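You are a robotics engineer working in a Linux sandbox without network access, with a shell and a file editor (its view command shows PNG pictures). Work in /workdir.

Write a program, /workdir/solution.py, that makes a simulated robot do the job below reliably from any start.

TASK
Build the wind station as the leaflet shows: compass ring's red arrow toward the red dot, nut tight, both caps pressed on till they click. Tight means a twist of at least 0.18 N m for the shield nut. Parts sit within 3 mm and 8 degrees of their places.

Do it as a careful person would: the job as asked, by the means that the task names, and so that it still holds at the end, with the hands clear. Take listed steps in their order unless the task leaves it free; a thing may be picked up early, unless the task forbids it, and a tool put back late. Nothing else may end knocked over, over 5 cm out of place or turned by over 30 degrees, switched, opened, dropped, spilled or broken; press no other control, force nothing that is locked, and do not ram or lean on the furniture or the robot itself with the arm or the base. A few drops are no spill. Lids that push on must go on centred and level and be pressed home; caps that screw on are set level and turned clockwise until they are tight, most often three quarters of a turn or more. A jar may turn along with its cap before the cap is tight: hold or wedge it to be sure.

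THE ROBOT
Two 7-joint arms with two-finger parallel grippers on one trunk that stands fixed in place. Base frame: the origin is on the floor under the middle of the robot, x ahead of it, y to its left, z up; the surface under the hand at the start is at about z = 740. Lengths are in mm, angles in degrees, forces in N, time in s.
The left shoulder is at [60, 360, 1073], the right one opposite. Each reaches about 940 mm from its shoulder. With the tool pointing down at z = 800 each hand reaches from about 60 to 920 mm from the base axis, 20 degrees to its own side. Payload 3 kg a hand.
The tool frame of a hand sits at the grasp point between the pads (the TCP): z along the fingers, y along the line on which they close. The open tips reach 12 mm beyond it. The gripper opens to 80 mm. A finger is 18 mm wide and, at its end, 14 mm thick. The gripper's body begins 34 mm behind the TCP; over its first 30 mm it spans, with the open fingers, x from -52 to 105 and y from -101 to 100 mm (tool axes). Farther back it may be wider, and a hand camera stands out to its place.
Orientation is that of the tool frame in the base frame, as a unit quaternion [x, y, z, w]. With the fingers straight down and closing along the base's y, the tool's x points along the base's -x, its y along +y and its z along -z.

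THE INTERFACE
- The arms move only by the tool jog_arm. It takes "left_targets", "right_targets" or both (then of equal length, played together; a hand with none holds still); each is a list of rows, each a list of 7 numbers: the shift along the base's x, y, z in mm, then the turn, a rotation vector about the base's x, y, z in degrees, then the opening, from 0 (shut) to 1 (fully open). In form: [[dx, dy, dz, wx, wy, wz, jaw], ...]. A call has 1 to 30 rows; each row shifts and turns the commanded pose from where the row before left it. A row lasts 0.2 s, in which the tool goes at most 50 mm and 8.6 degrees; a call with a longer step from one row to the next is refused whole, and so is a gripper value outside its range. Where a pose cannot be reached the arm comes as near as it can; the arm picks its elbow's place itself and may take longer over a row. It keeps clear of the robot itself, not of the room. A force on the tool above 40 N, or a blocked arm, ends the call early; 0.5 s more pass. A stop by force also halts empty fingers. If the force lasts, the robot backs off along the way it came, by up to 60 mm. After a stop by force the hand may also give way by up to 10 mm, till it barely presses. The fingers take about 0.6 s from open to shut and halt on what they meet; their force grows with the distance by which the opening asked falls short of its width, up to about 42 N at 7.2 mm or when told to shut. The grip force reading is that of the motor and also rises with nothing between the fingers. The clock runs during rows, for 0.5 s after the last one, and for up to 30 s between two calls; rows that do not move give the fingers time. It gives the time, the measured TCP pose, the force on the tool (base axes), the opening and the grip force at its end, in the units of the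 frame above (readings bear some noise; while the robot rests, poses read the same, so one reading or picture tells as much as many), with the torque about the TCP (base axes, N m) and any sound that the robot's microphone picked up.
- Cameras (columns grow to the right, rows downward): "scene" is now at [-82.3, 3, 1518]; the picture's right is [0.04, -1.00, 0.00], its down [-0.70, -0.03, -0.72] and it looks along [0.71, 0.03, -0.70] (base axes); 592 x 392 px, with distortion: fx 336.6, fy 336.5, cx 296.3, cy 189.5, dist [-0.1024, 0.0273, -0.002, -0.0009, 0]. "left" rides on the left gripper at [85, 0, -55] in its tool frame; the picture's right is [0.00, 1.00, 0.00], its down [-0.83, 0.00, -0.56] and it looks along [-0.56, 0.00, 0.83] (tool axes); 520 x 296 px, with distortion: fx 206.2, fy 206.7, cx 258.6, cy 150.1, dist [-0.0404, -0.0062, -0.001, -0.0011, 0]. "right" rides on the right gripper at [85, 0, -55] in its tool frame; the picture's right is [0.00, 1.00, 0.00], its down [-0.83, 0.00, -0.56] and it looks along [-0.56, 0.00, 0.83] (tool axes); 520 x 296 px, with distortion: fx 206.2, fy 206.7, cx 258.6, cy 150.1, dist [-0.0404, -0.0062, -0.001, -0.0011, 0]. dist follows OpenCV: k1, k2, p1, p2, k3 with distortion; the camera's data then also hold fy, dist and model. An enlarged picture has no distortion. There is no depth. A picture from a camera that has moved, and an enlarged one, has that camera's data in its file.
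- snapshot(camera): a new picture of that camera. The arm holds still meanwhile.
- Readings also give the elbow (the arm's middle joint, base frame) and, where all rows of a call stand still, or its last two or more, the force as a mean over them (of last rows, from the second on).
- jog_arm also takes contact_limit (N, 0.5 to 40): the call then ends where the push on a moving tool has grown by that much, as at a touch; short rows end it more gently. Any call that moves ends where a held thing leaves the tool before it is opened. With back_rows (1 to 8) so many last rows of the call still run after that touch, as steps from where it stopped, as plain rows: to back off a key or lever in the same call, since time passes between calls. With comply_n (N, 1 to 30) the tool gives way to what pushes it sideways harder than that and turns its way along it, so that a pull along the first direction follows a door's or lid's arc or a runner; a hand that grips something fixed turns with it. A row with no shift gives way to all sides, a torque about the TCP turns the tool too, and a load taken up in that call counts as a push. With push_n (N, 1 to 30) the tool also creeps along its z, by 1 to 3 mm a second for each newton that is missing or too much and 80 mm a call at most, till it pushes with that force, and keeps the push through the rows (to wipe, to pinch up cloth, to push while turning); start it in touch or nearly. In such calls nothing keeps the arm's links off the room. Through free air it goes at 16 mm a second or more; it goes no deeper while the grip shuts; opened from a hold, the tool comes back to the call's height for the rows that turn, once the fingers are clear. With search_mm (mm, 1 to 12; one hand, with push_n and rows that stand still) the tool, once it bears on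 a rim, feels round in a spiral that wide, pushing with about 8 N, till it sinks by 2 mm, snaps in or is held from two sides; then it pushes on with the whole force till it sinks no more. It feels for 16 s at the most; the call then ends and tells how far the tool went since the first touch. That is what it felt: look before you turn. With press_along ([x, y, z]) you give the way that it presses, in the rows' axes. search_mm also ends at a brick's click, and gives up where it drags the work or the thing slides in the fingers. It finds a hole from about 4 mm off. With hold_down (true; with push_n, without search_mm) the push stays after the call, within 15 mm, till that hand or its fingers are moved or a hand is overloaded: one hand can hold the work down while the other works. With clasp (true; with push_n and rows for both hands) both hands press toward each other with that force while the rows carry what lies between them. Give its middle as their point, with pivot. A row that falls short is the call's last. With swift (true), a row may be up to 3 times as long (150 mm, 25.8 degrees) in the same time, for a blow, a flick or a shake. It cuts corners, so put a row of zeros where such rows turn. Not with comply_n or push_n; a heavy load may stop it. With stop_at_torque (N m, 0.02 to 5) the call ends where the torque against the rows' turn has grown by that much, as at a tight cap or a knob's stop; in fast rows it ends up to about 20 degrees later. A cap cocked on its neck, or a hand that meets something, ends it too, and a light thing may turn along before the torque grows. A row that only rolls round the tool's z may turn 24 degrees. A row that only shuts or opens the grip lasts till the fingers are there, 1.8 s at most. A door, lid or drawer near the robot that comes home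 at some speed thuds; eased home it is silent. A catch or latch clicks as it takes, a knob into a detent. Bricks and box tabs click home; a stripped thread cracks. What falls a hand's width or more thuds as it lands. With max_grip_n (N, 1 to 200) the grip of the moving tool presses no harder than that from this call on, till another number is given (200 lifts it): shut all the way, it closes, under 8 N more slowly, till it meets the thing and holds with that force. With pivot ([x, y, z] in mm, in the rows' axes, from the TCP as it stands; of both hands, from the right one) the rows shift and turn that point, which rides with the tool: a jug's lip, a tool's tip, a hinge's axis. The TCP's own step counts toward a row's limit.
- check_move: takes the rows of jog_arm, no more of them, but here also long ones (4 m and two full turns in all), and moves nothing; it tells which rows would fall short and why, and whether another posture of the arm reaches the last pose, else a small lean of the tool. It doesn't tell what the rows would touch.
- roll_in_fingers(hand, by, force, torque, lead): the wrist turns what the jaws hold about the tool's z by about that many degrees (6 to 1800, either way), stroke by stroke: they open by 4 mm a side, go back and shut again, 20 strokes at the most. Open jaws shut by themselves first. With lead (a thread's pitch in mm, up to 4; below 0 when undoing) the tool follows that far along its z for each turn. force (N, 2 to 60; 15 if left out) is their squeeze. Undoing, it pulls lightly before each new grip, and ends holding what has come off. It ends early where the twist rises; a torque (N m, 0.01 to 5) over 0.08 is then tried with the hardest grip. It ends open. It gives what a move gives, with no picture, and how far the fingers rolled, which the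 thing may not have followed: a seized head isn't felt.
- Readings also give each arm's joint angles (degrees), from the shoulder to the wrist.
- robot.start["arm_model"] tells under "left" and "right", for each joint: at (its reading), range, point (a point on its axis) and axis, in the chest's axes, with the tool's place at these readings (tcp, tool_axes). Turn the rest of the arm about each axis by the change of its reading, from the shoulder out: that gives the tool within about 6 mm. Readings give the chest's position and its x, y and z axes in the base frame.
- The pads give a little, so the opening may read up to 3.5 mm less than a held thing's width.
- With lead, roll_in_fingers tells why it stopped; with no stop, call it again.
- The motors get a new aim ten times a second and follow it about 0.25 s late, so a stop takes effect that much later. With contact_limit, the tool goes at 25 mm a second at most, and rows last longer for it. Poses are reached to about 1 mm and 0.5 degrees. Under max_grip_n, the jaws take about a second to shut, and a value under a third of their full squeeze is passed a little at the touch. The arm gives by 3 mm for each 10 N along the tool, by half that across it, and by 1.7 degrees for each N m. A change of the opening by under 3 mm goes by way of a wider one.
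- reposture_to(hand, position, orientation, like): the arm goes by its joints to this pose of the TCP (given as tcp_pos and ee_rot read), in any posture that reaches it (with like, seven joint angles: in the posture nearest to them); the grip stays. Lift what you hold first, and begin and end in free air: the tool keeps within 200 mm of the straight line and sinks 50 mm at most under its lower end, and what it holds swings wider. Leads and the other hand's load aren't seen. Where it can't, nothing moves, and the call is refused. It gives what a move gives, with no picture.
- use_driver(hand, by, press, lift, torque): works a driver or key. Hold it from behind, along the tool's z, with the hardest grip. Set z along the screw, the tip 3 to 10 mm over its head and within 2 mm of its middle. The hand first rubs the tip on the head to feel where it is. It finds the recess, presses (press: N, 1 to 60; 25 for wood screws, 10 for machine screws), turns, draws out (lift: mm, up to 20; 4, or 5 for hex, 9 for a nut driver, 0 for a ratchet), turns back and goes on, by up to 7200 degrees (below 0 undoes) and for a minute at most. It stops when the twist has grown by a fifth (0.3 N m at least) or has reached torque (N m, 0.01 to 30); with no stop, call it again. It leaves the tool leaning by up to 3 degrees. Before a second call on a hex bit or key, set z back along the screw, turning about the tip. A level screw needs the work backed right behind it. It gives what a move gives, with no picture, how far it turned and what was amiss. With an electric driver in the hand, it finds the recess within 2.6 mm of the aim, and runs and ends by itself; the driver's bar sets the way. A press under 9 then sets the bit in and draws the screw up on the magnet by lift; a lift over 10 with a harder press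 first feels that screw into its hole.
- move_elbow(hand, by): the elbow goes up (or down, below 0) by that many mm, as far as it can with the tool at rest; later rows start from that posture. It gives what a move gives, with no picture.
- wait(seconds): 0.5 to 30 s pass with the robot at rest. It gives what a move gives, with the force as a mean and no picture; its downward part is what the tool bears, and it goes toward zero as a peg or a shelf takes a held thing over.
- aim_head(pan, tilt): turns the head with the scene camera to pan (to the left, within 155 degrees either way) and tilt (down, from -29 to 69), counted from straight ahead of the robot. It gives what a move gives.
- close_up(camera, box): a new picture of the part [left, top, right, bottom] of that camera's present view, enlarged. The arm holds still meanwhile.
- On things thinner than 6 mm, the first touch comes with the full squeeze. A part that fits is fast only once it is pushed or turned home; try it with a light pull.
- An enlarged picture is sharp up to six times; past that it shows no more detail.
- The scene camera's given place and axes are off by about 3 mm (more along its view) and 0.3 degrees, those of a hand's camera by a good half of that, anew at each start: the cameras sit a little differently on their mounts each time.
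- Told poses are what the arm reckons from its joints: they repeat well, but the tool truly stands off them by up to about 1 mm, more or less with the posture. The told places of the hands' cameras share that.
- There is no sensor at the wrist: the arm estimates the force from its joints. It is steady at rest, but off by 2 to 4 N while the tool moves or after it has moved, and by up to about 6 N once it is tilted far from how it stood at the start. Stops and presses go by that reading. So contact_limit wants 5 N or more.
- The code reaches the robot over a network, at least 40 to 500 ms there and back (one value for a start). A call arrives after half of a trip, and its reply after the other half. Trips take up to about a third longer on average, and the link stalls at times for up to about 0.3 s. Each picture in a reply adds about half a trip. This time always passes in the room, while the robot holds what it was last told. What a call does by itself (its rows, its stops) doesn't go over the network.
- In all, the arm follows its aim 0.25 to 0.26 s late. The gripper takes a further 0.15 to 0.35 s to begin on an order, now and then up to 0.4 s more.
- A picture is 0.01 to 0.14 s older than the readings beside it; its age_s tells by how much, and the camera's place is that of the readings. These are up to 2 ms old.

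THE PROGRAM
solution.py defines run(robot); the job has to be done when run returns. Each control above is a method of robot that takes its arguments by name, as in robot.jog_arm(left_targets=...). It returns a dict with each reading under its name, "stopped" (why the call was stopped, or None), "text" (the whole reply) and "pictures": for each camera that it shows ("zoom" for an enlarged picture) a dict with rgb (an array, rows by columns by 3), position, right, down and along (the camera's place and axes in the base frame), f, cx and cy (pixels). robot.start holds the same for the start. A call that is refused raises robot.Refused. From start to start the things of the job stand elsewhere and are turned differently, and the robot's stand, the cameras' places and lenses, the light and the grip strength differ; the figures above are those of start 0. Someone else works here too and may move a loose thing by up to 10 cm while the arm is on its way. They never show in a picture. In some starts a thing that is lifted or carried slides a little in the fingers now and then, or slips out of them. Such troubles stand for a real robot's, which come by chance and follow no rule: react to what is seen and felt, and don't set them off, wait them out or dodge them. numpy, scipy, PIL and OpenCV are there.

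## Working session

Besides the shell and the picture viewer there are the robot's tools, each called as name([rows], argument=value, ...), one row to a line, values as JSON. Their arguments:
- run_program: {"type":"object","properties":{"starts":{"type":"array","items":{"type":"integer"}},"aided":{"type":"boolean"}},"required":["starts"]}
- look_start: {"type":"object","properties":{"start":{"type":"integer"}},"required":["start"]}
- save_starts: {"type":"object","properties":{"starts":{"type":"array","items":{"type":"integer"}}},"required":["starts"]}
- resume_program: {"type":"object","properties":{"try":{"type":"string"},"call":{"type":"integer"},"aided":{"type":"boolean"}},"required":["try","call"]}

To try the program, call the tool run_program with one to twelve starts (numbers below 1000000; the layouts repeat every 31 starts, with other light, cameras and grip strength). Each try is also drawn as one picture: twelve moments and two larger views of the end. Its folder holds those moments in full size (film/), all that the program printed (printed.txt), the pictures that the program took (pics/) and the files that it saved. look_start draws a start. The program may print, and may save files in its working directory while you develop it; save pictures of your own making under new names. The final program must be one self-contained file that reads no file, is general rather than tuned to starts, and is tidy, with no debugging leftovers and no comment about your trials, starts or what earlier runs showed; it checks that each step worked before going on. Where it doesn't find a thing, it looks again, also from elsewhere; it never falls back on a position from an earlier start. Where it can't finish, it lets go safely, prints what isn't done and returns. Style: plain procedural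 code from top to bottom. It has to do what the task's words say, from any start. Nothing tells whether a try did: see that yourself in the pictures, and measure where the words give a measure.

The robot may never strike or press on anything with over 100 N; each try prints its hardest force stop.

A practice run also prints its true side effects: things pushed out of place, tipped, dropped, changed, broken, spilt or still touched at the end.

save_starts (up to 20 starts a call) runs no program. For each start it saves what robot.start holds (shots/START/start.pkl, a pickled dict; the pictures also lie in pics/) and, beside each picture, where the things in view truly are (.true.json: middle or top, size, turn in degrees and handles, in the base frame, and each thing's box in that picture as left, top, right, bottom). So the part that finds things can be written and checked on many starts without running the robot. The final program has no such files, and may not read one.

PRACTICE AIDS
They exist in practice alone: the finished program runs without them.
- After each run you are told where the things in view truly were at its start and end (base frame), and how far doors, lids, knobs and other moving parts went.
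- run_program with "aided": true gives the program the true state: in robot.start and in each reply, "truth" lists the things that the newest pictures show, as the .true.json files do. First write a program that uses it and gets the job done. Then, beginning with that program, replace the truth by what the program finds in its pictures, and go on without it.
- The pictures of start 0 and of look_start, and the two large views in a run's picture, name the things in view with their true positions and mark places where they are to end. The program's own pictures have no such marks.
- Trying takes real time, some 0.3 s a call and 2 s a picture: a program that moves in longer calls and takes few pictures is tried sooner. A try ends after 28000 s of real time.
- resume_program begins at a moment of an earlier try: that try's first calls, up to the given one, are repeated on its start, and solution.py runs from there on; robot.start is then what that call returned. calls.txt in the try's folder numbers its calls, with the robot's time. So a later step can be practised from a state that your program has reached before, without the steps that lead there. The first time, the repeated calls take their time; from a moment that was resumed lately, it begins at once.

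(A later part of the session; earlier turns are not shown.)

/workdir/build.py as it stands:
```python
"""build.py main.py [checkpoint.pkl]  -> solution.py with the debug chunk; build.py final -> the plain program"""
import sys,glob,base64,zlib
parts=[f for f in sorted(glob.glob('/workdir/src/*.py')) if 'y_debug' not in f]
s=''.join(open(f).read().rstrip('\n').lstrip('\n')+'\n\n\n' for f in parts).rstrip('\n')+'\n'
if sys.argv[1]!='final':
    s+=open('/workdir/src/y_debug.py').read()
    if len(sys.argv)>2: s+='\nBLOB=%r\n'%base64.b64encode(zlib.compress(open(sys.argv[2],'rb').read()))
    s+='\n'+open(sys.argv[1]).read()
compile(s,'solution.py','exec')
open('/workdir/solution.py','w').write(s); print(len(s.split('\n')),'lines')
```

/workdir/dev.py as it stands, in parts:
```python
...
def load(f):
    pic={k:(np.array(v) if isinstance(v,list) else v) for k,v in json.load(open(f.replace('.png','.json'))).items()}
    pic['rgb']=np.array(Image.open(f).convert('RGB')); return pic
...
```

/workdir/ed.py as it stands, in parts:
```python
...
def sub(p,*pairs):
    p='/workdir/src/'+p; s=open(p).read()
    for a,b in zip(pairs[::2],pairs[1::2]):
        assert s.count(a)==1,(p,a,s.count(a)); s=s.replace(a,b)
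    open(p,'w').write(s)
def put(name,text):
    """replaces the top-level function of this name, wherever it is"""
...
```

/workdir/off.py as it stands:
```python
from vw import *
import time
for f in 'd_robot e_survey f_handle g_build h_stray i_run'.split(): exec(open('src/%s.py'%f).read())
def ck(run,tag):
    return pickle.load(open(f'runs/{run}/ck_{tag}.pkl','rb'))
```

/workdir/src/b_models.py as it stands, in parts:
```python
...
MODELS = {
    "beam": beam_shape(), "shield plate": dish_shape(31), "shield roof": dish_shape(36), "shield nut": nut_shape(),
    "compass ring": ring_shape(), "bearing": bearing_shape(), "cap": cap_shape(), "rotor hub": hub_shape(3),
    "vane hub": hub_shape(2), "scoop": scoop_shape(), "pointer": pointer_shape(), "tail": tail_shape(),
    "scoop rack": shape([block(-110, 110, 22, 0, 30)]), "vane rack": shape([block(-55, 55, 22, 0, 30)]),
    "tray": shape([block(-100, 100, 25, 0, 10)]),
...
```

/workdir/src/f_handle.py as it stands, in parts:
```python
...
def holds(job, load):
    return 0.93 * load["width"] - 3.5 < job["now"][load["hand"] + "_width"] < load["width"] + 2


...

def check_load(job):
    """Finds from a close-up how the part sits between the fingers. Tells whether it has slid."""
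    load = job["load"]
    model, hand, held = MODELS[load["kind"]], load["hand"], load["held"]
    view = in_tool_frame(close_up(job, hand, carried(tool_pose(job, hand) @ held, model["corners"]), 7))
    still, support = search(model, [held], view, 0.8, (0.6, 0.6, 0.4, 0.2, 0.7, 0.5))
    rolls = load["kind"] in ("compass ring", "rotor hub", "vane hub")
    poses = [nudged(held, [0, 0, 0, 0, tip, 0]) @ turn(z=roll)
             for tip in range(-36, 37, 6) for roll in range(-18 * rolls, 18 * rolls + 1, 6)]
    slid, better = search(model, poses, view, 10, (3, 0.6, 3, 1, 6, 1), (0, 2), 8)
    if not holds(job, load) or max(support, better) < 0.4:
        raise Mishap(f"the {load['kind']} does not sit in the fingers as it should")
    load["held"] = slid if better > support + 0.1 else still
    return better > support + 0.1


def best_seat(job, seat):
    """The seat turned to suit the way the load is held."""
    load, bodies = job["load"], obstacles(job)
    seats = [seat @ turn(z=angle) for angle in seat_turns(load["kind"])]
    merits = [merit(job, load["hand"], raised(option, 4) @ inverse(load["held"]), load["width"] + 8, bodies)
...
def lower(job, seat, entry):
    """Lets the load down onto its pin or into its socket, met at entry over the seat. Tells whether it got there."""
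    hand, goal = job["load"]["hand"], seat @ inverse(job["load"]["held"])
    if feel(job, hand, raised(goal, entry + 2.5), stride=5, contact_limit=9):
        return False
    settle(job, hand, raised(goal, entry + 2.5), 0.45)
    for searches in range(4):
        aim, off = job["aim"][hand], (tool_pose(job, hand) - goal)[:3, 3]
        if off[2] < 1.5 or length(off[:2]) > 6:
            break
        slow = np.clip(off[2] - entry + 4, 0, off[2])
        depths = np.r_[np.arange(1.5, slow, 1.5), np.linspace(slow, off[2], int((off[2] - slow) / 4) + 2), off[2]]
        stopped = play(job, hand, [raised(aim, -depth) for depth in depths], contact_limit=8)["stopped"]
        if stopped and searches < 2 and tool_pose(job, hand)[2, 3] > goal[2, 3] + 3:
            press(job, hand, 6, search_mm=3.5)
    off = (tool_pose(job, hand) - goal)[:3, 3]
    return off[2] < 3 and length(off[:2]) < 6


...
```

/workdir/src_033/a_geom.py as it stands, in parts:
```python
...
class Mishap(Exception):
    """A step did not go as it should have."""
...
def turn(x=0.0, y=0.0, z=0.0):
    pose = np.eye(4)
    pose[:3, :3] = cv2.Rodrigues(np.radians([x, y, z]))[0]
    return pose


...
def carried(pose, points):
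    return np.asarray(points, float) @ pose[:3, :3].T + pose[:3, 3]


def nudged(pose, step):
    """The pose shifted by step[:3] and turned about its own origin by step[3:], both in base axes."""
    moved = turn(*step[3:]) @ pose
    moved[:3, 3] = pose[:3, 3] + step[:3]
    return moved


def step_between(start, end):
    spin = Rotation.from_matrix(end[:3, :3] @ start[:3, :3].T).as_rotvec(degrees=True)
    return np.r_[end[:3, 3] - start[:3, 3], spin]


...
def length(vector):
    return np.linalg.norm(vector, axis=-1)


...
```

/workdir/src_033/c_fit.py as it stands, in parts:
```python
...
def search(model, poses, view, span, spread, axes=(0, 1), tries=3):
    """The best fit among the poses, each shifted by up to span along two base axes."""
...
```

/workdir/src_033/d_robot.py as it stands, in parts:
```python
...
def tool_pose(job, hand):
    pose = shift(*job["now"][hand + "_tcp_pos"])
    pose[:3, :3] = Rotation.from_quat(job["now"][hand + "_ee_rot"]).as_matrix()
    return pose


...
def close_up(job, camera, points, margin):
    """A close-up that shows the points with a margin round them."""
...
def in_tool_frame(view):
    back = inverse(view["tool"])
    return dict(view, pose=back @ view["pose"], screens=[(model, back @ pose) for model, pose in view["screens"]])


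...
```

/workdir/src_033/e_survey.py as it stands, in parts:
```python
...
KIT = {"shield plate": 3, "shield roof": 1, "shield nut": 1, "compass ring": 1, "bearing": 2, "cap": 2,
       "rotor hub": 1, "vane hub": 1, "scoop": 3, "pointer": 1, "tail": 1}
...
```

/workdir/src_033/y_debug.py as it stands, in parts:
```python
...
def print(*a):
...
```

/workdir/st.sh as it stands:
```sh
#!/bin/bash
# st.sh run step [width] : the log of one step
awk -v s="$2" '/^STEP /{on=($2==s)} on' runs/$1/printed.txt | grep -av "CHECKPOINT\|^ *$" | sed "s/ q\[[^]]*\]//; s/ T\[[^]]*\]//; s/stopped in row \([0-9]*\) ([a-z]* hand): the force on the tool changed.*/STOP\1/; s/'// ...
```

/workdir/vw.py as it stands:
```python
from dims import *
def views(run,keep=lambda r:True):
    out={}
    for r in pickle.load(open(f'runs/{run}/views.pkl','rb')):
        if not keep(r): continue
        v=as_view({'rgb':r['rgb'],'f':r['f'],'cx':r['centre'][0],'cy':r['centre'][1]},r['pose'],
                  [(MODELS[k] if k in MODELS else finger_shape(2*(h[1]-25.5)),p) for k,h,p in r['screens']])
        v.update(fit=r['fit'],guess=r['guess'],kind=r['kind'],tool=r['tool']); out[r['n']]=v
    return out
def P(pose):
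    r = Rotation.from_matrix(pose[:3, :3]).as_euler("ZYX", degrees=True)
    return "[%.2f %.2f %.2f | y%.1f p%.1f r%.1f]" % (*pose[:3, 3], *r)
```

```bash
cd /workdir && cat > d53.py <<'EOF'
from off import *
R=pickle.load(open('/tmp/loads.pkl','rb'))
f=lambda a,b:' '.join('%5.1f'%x for x in step_between(a,b))
for k in KIT:
    S=[r for r in R if r['kind']==k]
    print('%-13s n %3d still %.2f still2 %.2f near %.2f slid %.2f'%(k,len(S),*[np.median([r[x] for r in S]) for x in ('s','s2','sn','b')]),'| near-held med',np.median([step_between(r['held'],r['near']) for r in S],0).round(1),'p90',np.percentile([abs(step_between(r['held'],r['near'])) for r in S],90,0).round(1))
for r in R:
    if r['b']>r['s']+0.07:
        print(r['run'][:3],r['run'][9:].ljust(3),'%3d'%r['n'],r['kind'][-7:].ljust(7),'%.2f %.2f %.2f %.2f'%(r['s'],r['s2'],r['sn'],r['b']),'N',f(r['held'],r['near']),'S',f(r['held'],r['slid']))
EOF
python3 d53.py
```

```text
shield plate  n 163 still 0.80 still2 0.80 near 0.80 slid 0.81 | near-held med [-0.4 -0.   0.2 -0.  -0.3 -0. ] p90 [0.9 0.5 0.6 0.3 0.5 0.3]
shield roof   n  53 still 0.85 still2 0.85 near 0.86 slid 0.86 | near-held med [-0.6 -0.1  0.3  0.  -0.4  0. ] p90 [1.3 0.6 0.7 0.2 0.6 0.2]
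shield nut    n  52 still 0.78 still2 0.78 near 0.78 slid 0.78 | near-held med [-0.3 -0.   0.2  0.1  0.4  0. ] p90 [0.7 0.5 0.5 0.3 0.6 0.2]
compass ring  n  54 still 0.88 still2 0.88 near 0.88 slid 0.88 | near-held med [-0.3  0.   0.2  0.   0.1 -0.2] p90 [0.9 0.6 0.6 0.3 0.2 0.5]
bearing       n 100 still 0.94 still2 0.94 near 0.94 slid 0.95 | near-held med [ 0.3  0.1 -0.3  0.   0.3  0. ] p90 [0.8 0.6 0.6 0.3 0.7 0.1]
cap           n 104 still 0.87 still2 0.87 near 0.87 slid 0.87 | near-held med [-0.8  0.   0.3 -0.  -0.3 -0. ] p90 [1.3 0.5 0.7 0.2 0.5 0.1]
rotor hub     n  55 still 0.76 still2 0.76 near 0.76 slid 0.77 | near-held med [-0.3  0.1  0.3 -0.   0.1  0. ] p90 [0.9 0.4 1.  0.3 2.  0.4]
vane hub      n  51 still 0.82 still2 0.82 near 0.82 slid 0.82 | near-held med [-0.4  0.   0.3 -0.   0.3 -0. ] p90 [0.9 0.7 0.6 0.3 0.5 0.2]
scoop         n 163 still 0.74 still2 0.74 near 0.76 slid 0.76 | near-held med [ 0.2 -0.  -0.   0.   0.6 -0.1] p90 [0.8 0.5 0.6 0.4 1.6 0.4]
pointer       n  51 still 0.69 still2 0.70 near 0.72 slid 0.73 | near-held med [ 0.2 -0.   0.1 -0.   1.5 -0. ] p90 [1.1 0.7 0.7 0.2 1.9 0.3]
tail          n  50 still 0.78 still2 0.78 near 0.81 slid 0.80 | near-held med [-0.1 -0.2  0.2 -0.   0.8 -0. ] p90 [1.1 0.7 0.8 0.2 1.4 0.2]
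020 66   18 d plate 0.45 0.45 0.75 0.78 N  -1.8  -0.5   2.5  -0.1   0.8   0.0 S  -2.0  -0.5   2.8   0.3   0.1   0.3
020 66   32 ld roof 0.38 0.39 0.78 0.88 N  -2.0  -0.1   3.3  -0.1   0.5  -0.1 S  -2.2  -0.0   3.6   0.0  -0.1  -0.0
020 66   76 tor hub 0.48 0.49 0.70 0.75 N  -0.9   0.3   1.6  -0.0  -3.2  -0.2 S  -1.0   0.3   1.6   0.1  -3.7  -0.0
020 66  104 scoop   0.60 0.66 0.79 0.80 N  -0.3  -0.4  -0.0   0.2  -3.3   0.2 S  -0.2  -0.3  -0.2   0.2  -3.8   0.2
020 66  120 scoop   0.59 0.67 0.81 0.78 N  -0.6  -0.3  -0.1   0.3  -3.5   0.6 S  -0.6  -0.1  -0.1   0.3  -3.6   0.4
021 63   13 scoop   0.59 0.75 0.73 0.73 N  -0.3   0.0   0.2  -0.6   2.4  -0.7 S  -0.1   0.1  -0.5  -0.5   1.6  -0.8
025 100 106 tor hub 0.58 0.57 0.74 0.72 N  -1.5  -0.0   1.2  -0.2  -2.9   0.2 S  -1.5  -0.0   1.2  -0.2  -2.9   0.2
025 101 138 scoop   0.54 0.58 0.74 0.74 N   0.0   0.4   0.7   0.1  -3.1   0.2 S  -0.0   0.3   0.7   0.1  -2.9   0.3
025 102  43 eld nut 0.67 0.64 0.82 0.81 N  -0.7   0.2   1.2  -0.5   3.1  -0.2 S  -0.8   0.2   1.2  -0.4   3.0  -0.2
025 103  84 ss ring 0.54 0.87 0.88 0.88 N  -0.2   0.3   1.0   1.4  -0.1  -2.1 S  -0.2   0.3   1.0   1.4  -0.2  -2.1
025 103 111 tor hub 0.42 0.42 0.76 0.78 N  -1.6  -0.2   2.1  -0.0  -3.9   0.1 S  -1.7  -0.1   2.1  -0.1  -4.7  -0.1
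025 103 249 scoop   0.61 0.69 0.76 0.76 N  -0.4  -0.5  -0.2   0.2  -4.0   0.3 S  -0.6  -0.4  -0.1   0.1  -4.7   0.2
025 93  197 pointer 0.68 0.66 0.79 0.82 N  -1.8  -0.3   1.6  -0.0   1.9   0.1 S  -2.0  -0.3   1.8  -0.0   1.9   0.1
025 95  163 scoop   0.60 0.71 0.71 0.67 N   0.9  -0.1  -0.3  -0.3  -0.1  -0.6 S   0.8  -0.0  -0.2  -0.2  -0.1  -0.5
025 96  202 scoop   0.37 0.39 0.38 0.80 N  -1.2   0.0   0.4   0.5   0.6   0.1 S  -4.1  -0.0   3.8   0.6 -24.5  -1.1
025 96  237 tail    0.75 0.75 0.78 0.83 N   0.2   0.1  -0.8  -0.1  -0.6   0.0 S   1.0   0.1   3.6  -0.1   2.6   0.0
025 98   12 d plate 0.41 0.41 0.62 0.79 N  -3.3  -0.3   2.9   0.3  -0.3   0.3 S  -3.6  -0.3   3.4   0.3  -0.0   0.4
025 98  195 scoop   0.73 0.75 0.79 0.80 N  -1.1  -0.1   0.6   0.0   3.6  -0.1 S  -1.1  -0.1   0.6   0.0   3.6  -0.1
026 124  95 ane hub 0.40 0.39 0.61 0.83 N  -1.3   0.0   2.8  -0.1  -0.3  -0.0 S  -1.5   0.0   3.0  -0.1  -0.6   0.0
026 126  18 d plate 0.41 0.38 0.74 0.85 N  -1.2   0.1   2.4  -0.2  -0.6  -0.0 S  -1.6   0.1   2.8  -0.1  -1.6  -0.0
026 127 105 scoop   0.55 0.74 0.74 0.76 N  -0.1  -0.1  -0.2  -0.8   1.7  -0.5 S  -0.1  -0.1  -0.3  -0.8   1.7  -0.5
026 130  60 bearing 0.31 0.31 0.32 0.94 N   1.8  -0.8  -0.3  -0.1   2.4   0.0 S   0.7  -0.0   1.8   0.4  -1.5   0.1
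026 130  74 tor hub 0.38 0.37 0.73 0.77 N  -1.1  -0.0   1.9  -0.1  -3.4   0.1 S  -1.1  -0.0   2.0  -0.1  -3.4   0.1
026 130 114 scoop   0.55 0.58 0.70 0.73 N  -0.0  -0.3   0.5   0.1  -2.9   0.3 S  -0.0  -0.2   0.5   0.1  -3.2   0.2
026 131  72 tor hub 0.57 0.57 0.79 0.78 N  -1.0   0.9   1.8   0.0  -3.3   0.0 S  -1.2   0.8   2.0   0.3  -3.5   0.2
026 131 130 pointer 0.67 0.67 0.75 0.75 N  -0.9  -0.6   0.4  -0.1   1.4  -0.2 S  -0.8  -0.5   0.5  -0.1   1.8  -0.4
026 135  96 scoop   0.63 0.71 0.76 0.76 N   0.9  -0.6  -0.5  -0.4   1.8   0.4 S   0.8  -0.5  -0.5  -0.4   1.8   0.4
033 155  24 d plate 0.30 0.31 0.31 0.73 N  -0.4  -0.6   0.8  -0.1   0.7  -0.1 S  -5.6  -0.5   8.0   0.2   0.8   0.1
033 155 122 tail    0.72 0.75 0.77 0.79 N  -0.0  -0.2   0.1  -0.2   1.8  -0.0 S  -0.6  -0.0   0.4  -0.0   1.0  -0.3
033 157  91 ss ring 0.30 0.31 0.29 0.89 N   1.4   0.1   0.4   0.4  -0.9  -0.5 S  -0.2   0.1   2.7   1.9  -1.1  -3.0
033 157 157 tail    0.71 0.71 0.75 0.78 N   1.1   0.4   0.1   0.1   1.3  -0.1 S   0.4   0.4   0.5   0.2   0.8  -0.1
033 158  83 tor hub 0.31 0.30 0.37 0.76 N  -1.3  -0.1   2.1  -0.5  -2.6  -0.2 S  -2.0   0.0   2.8  -0.1  -5.9   0.1
033 158 118 scoop   0.66 0.66 0.73 0.73 N   0.7   0.5  -0.6   0.1   0.0   0.1 S   0.3   0.5   0.6   0.1   2.0   0.2
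033 159  44 ld roof 0.31 0.32 0.38 0.84 N   0.6  -0.1   0.7   0.1  -2.1   0.0 S  -2.3  -0.2   5.5   0.4   0.4   0.2
033 159  70 ss ring 0.16 0.15 0.21 0.92 N   2.9  -0.3  -0.8  -0.2   2.4   0.3 S  -2.3  -0.3   6.5   1.7   0.3  -2.2
033 159 172 cap     0.70 0.73 0.88 0.88 N  -1.3  -0.6   0.4   1.0  -3.4   0.3 S  -1.3  -0.6   0.3   0.9  -3.4   0.3
033 159 203 tail    0.70 0.76 0.79 0.79 N  -0.5   0.1   0.4   0.7   0.8  -0.0 S  -0.6   0.1   0.4   0.7   0.8  -0.0
033 159 211 pointer 0.69 0.71 0.75 0.77 N   0.1   0.1   0.4  -0.1   1.3   0.2 S  -0.1   0.1   0.5  -0.1   1.3   0.2
033 160 103 scoop   0.67 0.69 0.75 0.75 N   0.4  -0.2  -0.6  -0.3   1.3   0.0 S   1.5  -0.2  -4.2  -0.4  -3.6  -0.0
033 161 118 scoop   0.63 0.66 0.71 0.72 N   0.6   0.1   0.3  -0.0  -1.8   0.4 S   0.5   0.1   0.4  -0.1  -1.7   0.4
033 162 116 scoop   0.59 0.66 0.67 0.68 N   1.0   0.0   0.0  -0.4   1.5  -0.3 S   1.0   0.0   0.0  -0.4   1.5  -0.3
033 163 102 scoop   0.61 0.69 0.80 0.79 N  -0.8  -0.1   0.3   0.3  -2.9   0.0 S  -0.9   0.0   0.4   0.2  -3.0  -0.1
033 165 129 pointer 0.60 0.60 0.69 0.69 N  -0.2  -0.2   0.9  -0.2   2.3   0.3 S  -0.7  -0.1   1.2   0.0   1.6   0.1
034 186 112 scoop   0.72 0.73 0.75 0.79 N   0.3   0.3  -0.2  -0.1   0.9   0.5 S   0.2   0.5   0.3  -0.2   1.4   0.4
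034 188 103 scoop   0.64 0.74 0.75 0.74 N   0.1  -0.3  -0.0  -0.5   1.4  -0.4 S   1.3  -0.3  -3.5  -0.7  -3.6  -0.4
034 188 105 scoop   0.69 0.73 0.76 0.76 N  -0.4  -0.1   0.8  -0.6   1.0   0.0 S  -1.2  -0.1   3.5  -0.4   4.9   0.0
034 189 128 pointer 0.58 0.58 0.64 0.68 N   1.5   0.4  -1.2   0.0   1.0   0.3 S   1.3   0.1  -1.1   0.2   0.8   0.8
034 190  12 d plate 0.48 0.47 0.53 0.80 N  -0.6  -0.4   1.4  -0.4   0.2  -0.2 S  -1.6  -0.4   2.8   0.2   0.2   0.2
034 190  20 d plate 0.36 0.36 0.42 0.81 N   0.0  -0.0   0.8  -0.0  -1.1  -0.0 S  -2.8   0.2   4.8  -0.1   0.1   0.1
034 190 116 scoop   0.53 0.56 0.64 0.65 N  -0.2  -0.2   0.3   0.2  -2.1  -0.2 S  -0.2  -0.1   0.4   0.1  -2.2  -0.3
034 192 134 pointer 0.59 0.58 0.71 0.71 N  -0.2   0.2   0.9   0.0   1.7  -0.2 S  -0.2   0.2   0.9   0.0   1.7  -0.2
034 194 113 scoop   0.56 0.75 0.76 0.79 N  -0.0  -0.1  -0.3  -0.6   1.9  -0.6 S   0.6  -0.0  -2.8  -0.8  -1.5  -0.6
034 196  54 ss ring 0.68 0.90 0.90 0.90 N  -1.1  -0.2  -0.3   1.3   0.1  -1.7 S  -1.1  -0.2  -0.3   1.3   0.1  -1.7
034 196 122 tail    0.51 0.51 0.68 0.86 N  -1.4  -0.6   0.7   0.1  -7.4  -0.2 S  -2.4  -0.5   1.4  -0.3 -15.1  -0.1
```

```bash
cd /workdir && cat > /tmp/p.py <<'EOF'
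import sys; sys.path.insert(0,'/workdir')
from ed import *
put('check_load','''
def check_load(job):
    """Finds from a close-up how the part sits between the fingers. Tells whether it has slid.

    It may be where it was, near there or anywhere; each of these has to fit clearly better than the one before.
    """
    load = job["load"]
    model, hand, held = MODELS[load["kind"]], load["hand"], load["held"]
    view = in_tool_frame(close_up(job, hand, carried(tool_pose(job, hand) @ held, model["corners"]), 7))
    rolls, loose = load["kind"] in ("compass ring", "rotor hub", "vane hub"), (3, 0.6, 3, 1, 6, 1)
    poses = [nudged(held, [0, 0, 0, 0, tip, 0]) @ turn(z=roll)
             for tip in range(-36, 37, 6) for roll in range(-18 * rolls, 18 * rolls + 1, 6)]
    fits = [search(model, [held], view, 0.8, (0.6, 0.6, 0.4, 1, 0.7, 1)), search(model, [held], view, 0.8, loose),
            search(model, poses, view, 10, loose, (0, 2), 8)]
    choice = np.argmax([support - 0.05 * rank for rank, (_, support) in enumerate(fits)])
    if not holds(job, load) or fits[choice][1] < 0.4:
        raise Mishap(f"the {load['kind']} does not sit in the fingers as it should")
    load["held"] = fits[choice][0]
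    return choice > 0
''')
sub('f_handle.py','''    return off[2] < 3 and length(off[:2]) < 6''','''    return off[2] < (6 if entry > 10 else 3) and length(off[:2]) < 6''')
EOF
python3 /tmp/p.py; ./st.sh 034_start188 18 135 | grep -v -E "^STOCK" | tail -n +121 | grep -E "FIT|PLAN|PART|SITS|HAND|LAID|LIFT|LOC|Trou" | head -30; for s in 155 156 157 158 159 160 161 162 163 164 165 166 186 187 188 189 190 191 192 193 194 195 196 197; do f=$(ls runs/03[34]_start$s/printed.txt); awk -v s=$s '/^STEP/{st=$2} /search_mm/{n[st]++} END{o=""; for(k in n) o=o" "k":"n[k]; print s, o}' $f; done | tr '\n' ';'
```

```text
FIT 130 scoop 0.79 [664.37 134.13 748.55 | y30.9 p-14.5 r90.7] d=[-0.0,0.8,0.2,-0.1,-0.1,0.1] none
PLAN right scoop [702.78 150.82 770.02 | y30.8 p-20.1 r-179.3] w 41.7 grip [45.59 10.42 5.28 | y5.6 p0.0 r90.0]
FIT 131 scoop 0.77 [-46.92 -5.43 6.21 | y0.6 p-5.4 r-93.1] d=[-0.2,-0.0,0.2,-3.0,0.0,0.0] none
HANDOVER scoop right [-46.92 -5.98 6.70 | y0.7 p-5.4 r-93.1]
FIT 132 scoop 0.80 [-5.28 0.20 80.65 | y-1.0 p-20.0 r-178.4] d=[-0.1,0.3,0.5,0.9,1.4,-0.7] none
PLAN left scoop [698.32 11.78 1011.29 | y176.4 p18.5 r-137.2] w 12.8 grip [-1.02 0.00 15.99 | y0.0 p-21.0 r180.0]
FIT 133 scoop 0.81 [-5.20 -0.22 14.89 | y0.2 p-22.0 r-179.4] d=[0.2,0.7,0.0,0.2,-1.0,0.4] none
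FIT 134 rotor hub 0.78 [826.73 97.96 812.46 | y-9.0 p0.0 r0.0] d=[-0.4,0.1,0.0,0.0,0.0,-0.2] none
FIT 135 scoop 0.75 [-5.12 0.06 15.06 | y-0.0 p-21.6 r-179.5] d=[0.0,-0.2,-0.3,-0.1,0.5,-0.3] none
FIT 136 scoop 0.75 [-4.88 0.13 14.92 | y-0.1 p-20.9 r-179.7] d=[0.2,-0.1,-0.4,-0.2,1.1,-0.4] none
PART [-0.1,0.4,0.6,0.3,0.1,-0.0]
FIT 137 scoop 0.78 [853.17 94.33 831.81 | y-8.9 p0.4 r-0.1] d=[1.2,0.4,-0.5,0.0,0.4,0.1] none
SITS scoop True [1.2,0.4,1.5,0.0,0.4,0.1]
FIT 138 rotor hub 0.78 [826.61 98.11 812.46 | y-9.1 p0.0 r0.0] d=[-0.1,0.2,0.0,0.0,0.0,-0.1] none
155 ;156 ;157  5:1 7:1;158 ;159  4:1 7:1 13:1 16:12;160  4:1;161  19:1;162 ;163  4:1;164 ;165  4:1 7:1;166 ;186  5:1 14:1;187  14:1;188  18:4;189 ;190  6:1;191  4:1 5:1 6:1 7:1 8:1 14:1;192 ;193  14:1;194  6:1;195 ;196  13:1 16:1;197 ;
```

```bash
cd /workdir && cat > d54.py <<'EOF'
import glob,re,collections,numpy as np
A=collections.defaultdict(list)
for f in sorted(glob.glob('runs/03[34]_*/printed.txt')):
    st=None; s=None
    for l in open(f):
        if l.startswith('STEP'): st=int(l.split()[1])
        if l.startswith('GOAL'): s=None
        if 'since the first touch' in l and s is None: s=l.split(':')[1].strip()
        if l.startswith('PART'):
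            p=eval(l[5:]); A[st].append(p)
            if s: print(f[5:17],st,s,p)
for st in sorted(A): print(st,len(A[st]),np.median(A[st],0)[:3].round(1),np.std(A[st],0)[:3].round(1))
EOF
python3 d54.py; ./st.sh 034_start191 5 150 | tail -18
```

```text
033_start157 5 [-0.4, -0.1, -50.2] [-0.2, -0.4, -0.4, -0.1, -0.1, 0.0]
033_start157 7 [-0.6, -0.5, -30.7] [0.5, -0.1, -0.5, -0.0, -0.1, -0.0]
033_start159 4 [-0.6, 0.0, -68.2] [-0.2, 0.6, 0.2, 0.1, -0.4, 0.4]
033_start159 7 [-0.8, -0.6, 0.1] [-0.6, 0.0, 0.3, 0.5, -0.5, 0.3]
033_start159 13 [-3.9, 0.2, -0.4] [-3.4, 0.5, 1.3, -0.4, -1.3, 1.2]
033_start159 16 [-1.2, -2.5, -0.1] [-3.5, -5.3, 9.5, 0.0, -0.0, -1.2]
033_start159 16 [-1.9, -2.3, 0.0] [-4.6, -3.2, 9.8, 0.3, 0.3, 0.2]
033_start159 16 [-1.6, -2.8, -0.1] [-3.4, -5.1, 9.2, -0.1, -0.6, -0.3]
033_start159 16 [1.3, -2.2, -0.1] [1.0, -6.7, 9.3, 0.0, 0.1, 0.0]
033_start159 16 [-2.1, -2.2, 0.1] [-3.6, -4.9, 9.5, -0.1, -0.5, -1.2]
033_start159 16 [-2.1, -2.4, 0.0] [-10.3, -10.2, 3.3, 0.2, -0.1, 1.1]
033_start160 4 [0.0, -0.1, -68.2] [0.5, 0.1, 0.1, -0.1, -0.1, -0.0]
033_start161 19 [0.6, 0.0, 0.2] [1.8, -0.5, 1.4, 0.1, 0.2, -0.0]
033_start163 4 [0.0, -0.3, -68.2] [0.5, 0.2, -0.6, -0.0, -0.1, -0.0]
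033_start165 4 [-0.5, -0.5, -79.9] [-0.0, -0.6, -0.0, -0.0, -0.2, -0.2]
033_start165 7 [-0.1, 0.2, 0.0] [0.0, 0.4, -0.1, 0.3, 0.0, -0.4]
034_start186 5 [-0.9, -0.8, 0.1] [-0.3, -0.3, 0.1, 0.5, -0.5, 0.3]
034_start186 14 [-0.7, -0.3, 0.0] [-0.8, -0.3, -0.4, 0.1, -0.4, 0.1]
034_start187 14 [-0.7, -0.3, 0.0] [-1.0, -0.4, -0.3, 0.3, -0.5, 0.1]
034_start188 18 [-1.4, 0.8, -10.6] [-1.5, 0.0, 4.7, -0.5, -1.7, 0.1]
034_start188 18 [-1.0, 0.4, 0.3] [-0.8, -0.6, 3.9, -0.3, -0.8, 0.1]
034_start188 18 [-0.8, 0.5, 0.2] [-0.5, 0.2, 3.5, -0.5, -0.8, 0.0]
034_start190 6 [-0.5, -0.2, -32.2] [0.4, 0.1, -0.1, 0.3, -0.4, -0.2]
034_start191 4 [-0.5, 0.2, -64.2] [-0.7, 0.5, 0.1, -0.2, -0.0, 0.1]
034_start191 5 [-0.8, -0.1, 0.0] [-0.8, -0.1, -0.7, -0.1, -0.2, 0.2]
034_start191 6 [-0.8, -0.4, 0.1] [-0.4, -0.4, -0.5, 0.2, -0.4, 0.4]
034_start191 7 [-0.8, -0.3, 0.1] [-0.9, -0.1, -0.9, 0.4, -0.3, 0.0]
034_start191 8 [-0.2, -0.1, -0.1] [-0.7, -0.0, -1.9, 0.4, -0.3, 0.3]
034_start191 14 [-0.7, 0.0, -32.3] [-0.6, -0.1, -1.7, -0.1, -0.2, -0.0]
034_start193 14 [-1.1, -0.3, 0.0] [-1.1, -0.1, -0.2, 0.3, -0.2, 0.3]
034_start194 6 [-0.8, -0.3, 0.1] [-0.3, -0.2, 0.6, 0.1, -0.3, 0.0]
034_start196 13 [-0.9, 0.3, -33.3] [-1.0, 0.3, 0.9, -0.1, -0.4, -0.0]
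034_start196 16 [-1.2, 0.6, -6.1] [-1.4, 0.7, -0.7, -0.0, -0.1, -0.2]
4 24 [0.1 0.2 0.1] [0.3 0.3 0.6]
5 24 [-0.   0.   0.2] [0.3 0.2 0.4]
6 24 [0.  0.1 0. ] [0.3 0.4 0.3]
7 24 [-0.1  0.1  0. ] [0.3 0.3 0.4]
8 24 [ 0.1  0.1 -0. ] [0.3 0.3 0.7]
10 24 [0.2 0.  0.2] [0.3 0.3 0.4]
11 24 [0.2 0.  0.7] [0.2 0.3 0.5]
12 24 [ 0.2 -0.1  0.6] [0.2 0.3 0.8]
13 24 [-0.   0.   0.3] [0.7 0.3 0.6]
14 24 [-0.1  0.   0.2] [0.4 0.2 0.6]
15 24 [-0.2 -0.2  0. ] [0.2 0.2 0.5]
16 30 [-0.2  0.   0.1] [2.2 2.6 3.6]
17 24 [ 0.1 -0.1  0.4] [0.4 0.3 0.5]
18 27 [-0.1  0.   0.6] [0.5 0.3 1.2]
19 24 [ 0.2 -0.2  0.5] [0.4 0.4 0.5]
20 24 [ 0.1 -0.1  0.2] [0.3 0.4 0.5]
21 24 [0.2 0.1 0.3] [0.4 0.3 0.4]
89.4 r [716.0,-12.9,791.6] F[0.1,1.2,0.6] w17.7 g37  
91.4 r [783.9,-42.5,893.2] F[0.1,0.7,1.6] w17.7 g37  
FIT 16 other 0.69 [830.85 -29.79 739.80 | y-90.0 p0.0 r0.0] d=[0.5,0.6,0.0,0.0,0.0,0.0] none
FIT 17 other 0.78 [830.54 -30.10 739.80 | y-90.0 p0.0 r0.0] d=[-0.3,-0.3,0.0,0.0,0.0,0.0] none
93.1 r [830.6,-29.7,890.2] F[-0.1,1.9,1.3] w17.7 g37  
FIT 18 shield plate 0.76 [-15.94 -0.02 21.57 | y35.0 p-28.9 r161.0] d=[-1.4,-0.5,-0.4,-0.0,-0.4,-0.1] none
FIT 19 shield plate 0.76 [-15.95 -0.01 21.56 | y35.1 p-28.9 r160.9] d=[-1.4,-0.5,-0.4,-0.1,-0.4,-0.0] none
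GOAL [831.62 -29.94 809.60 | y15.0 p-34.2 r-179.7]
95.2 r [831.4,-29.9,880.3] F[0.2,0.8,0.7] w17.7 g37 {cl9} 
98.2 r [831.4,-29.7,858.6] F[0.7,-0.4,-0.3] w17.5 g37 {cl8} STOP12
109.7 r [830.7,-30.0,808.9] F[0.5,1.1,1.9] w17.5 g37 {push_n: 6,press_along: [0,0,-1],search_mm: 3.5} stopped in row 5 (right hand): it sank and bears
>> the right tool went since the first touch: [-0.8,-0.1,0.0]
PART [-0.8,-0.1,-0.7,-0.1,-0.2,0.2]
111.7 r [830.3,-29.7,830.6] F[-0.1,1.5,2.0] w27.5 g0  
113.5 r [830.4,-30.4,856.0] F[-0.4,0.2,1.2] w80.1 g0  
FIT 20 shield plate 0.75 [830.28 -29.89 782.49 | y-15.0 p0.2 r-0.2] d=[-0.3,0.2,-2.3,-0.1,0.2,0.0] none
SITS shield plate True [-0.3,0.2,-0.3,-0.1,0.2,0.0]
115.1 r wai [830.3,-30.4,855.7] F[0.1,0.2,0.9] w80.1 g0 {seconds: 0.5} 
```

```bash
cd /workdir && python3 build.py final && python3 lint.py && rm -rf src_035 && cp -r src src_035
```

```text
1945 lines
unused globals: ['run']
```

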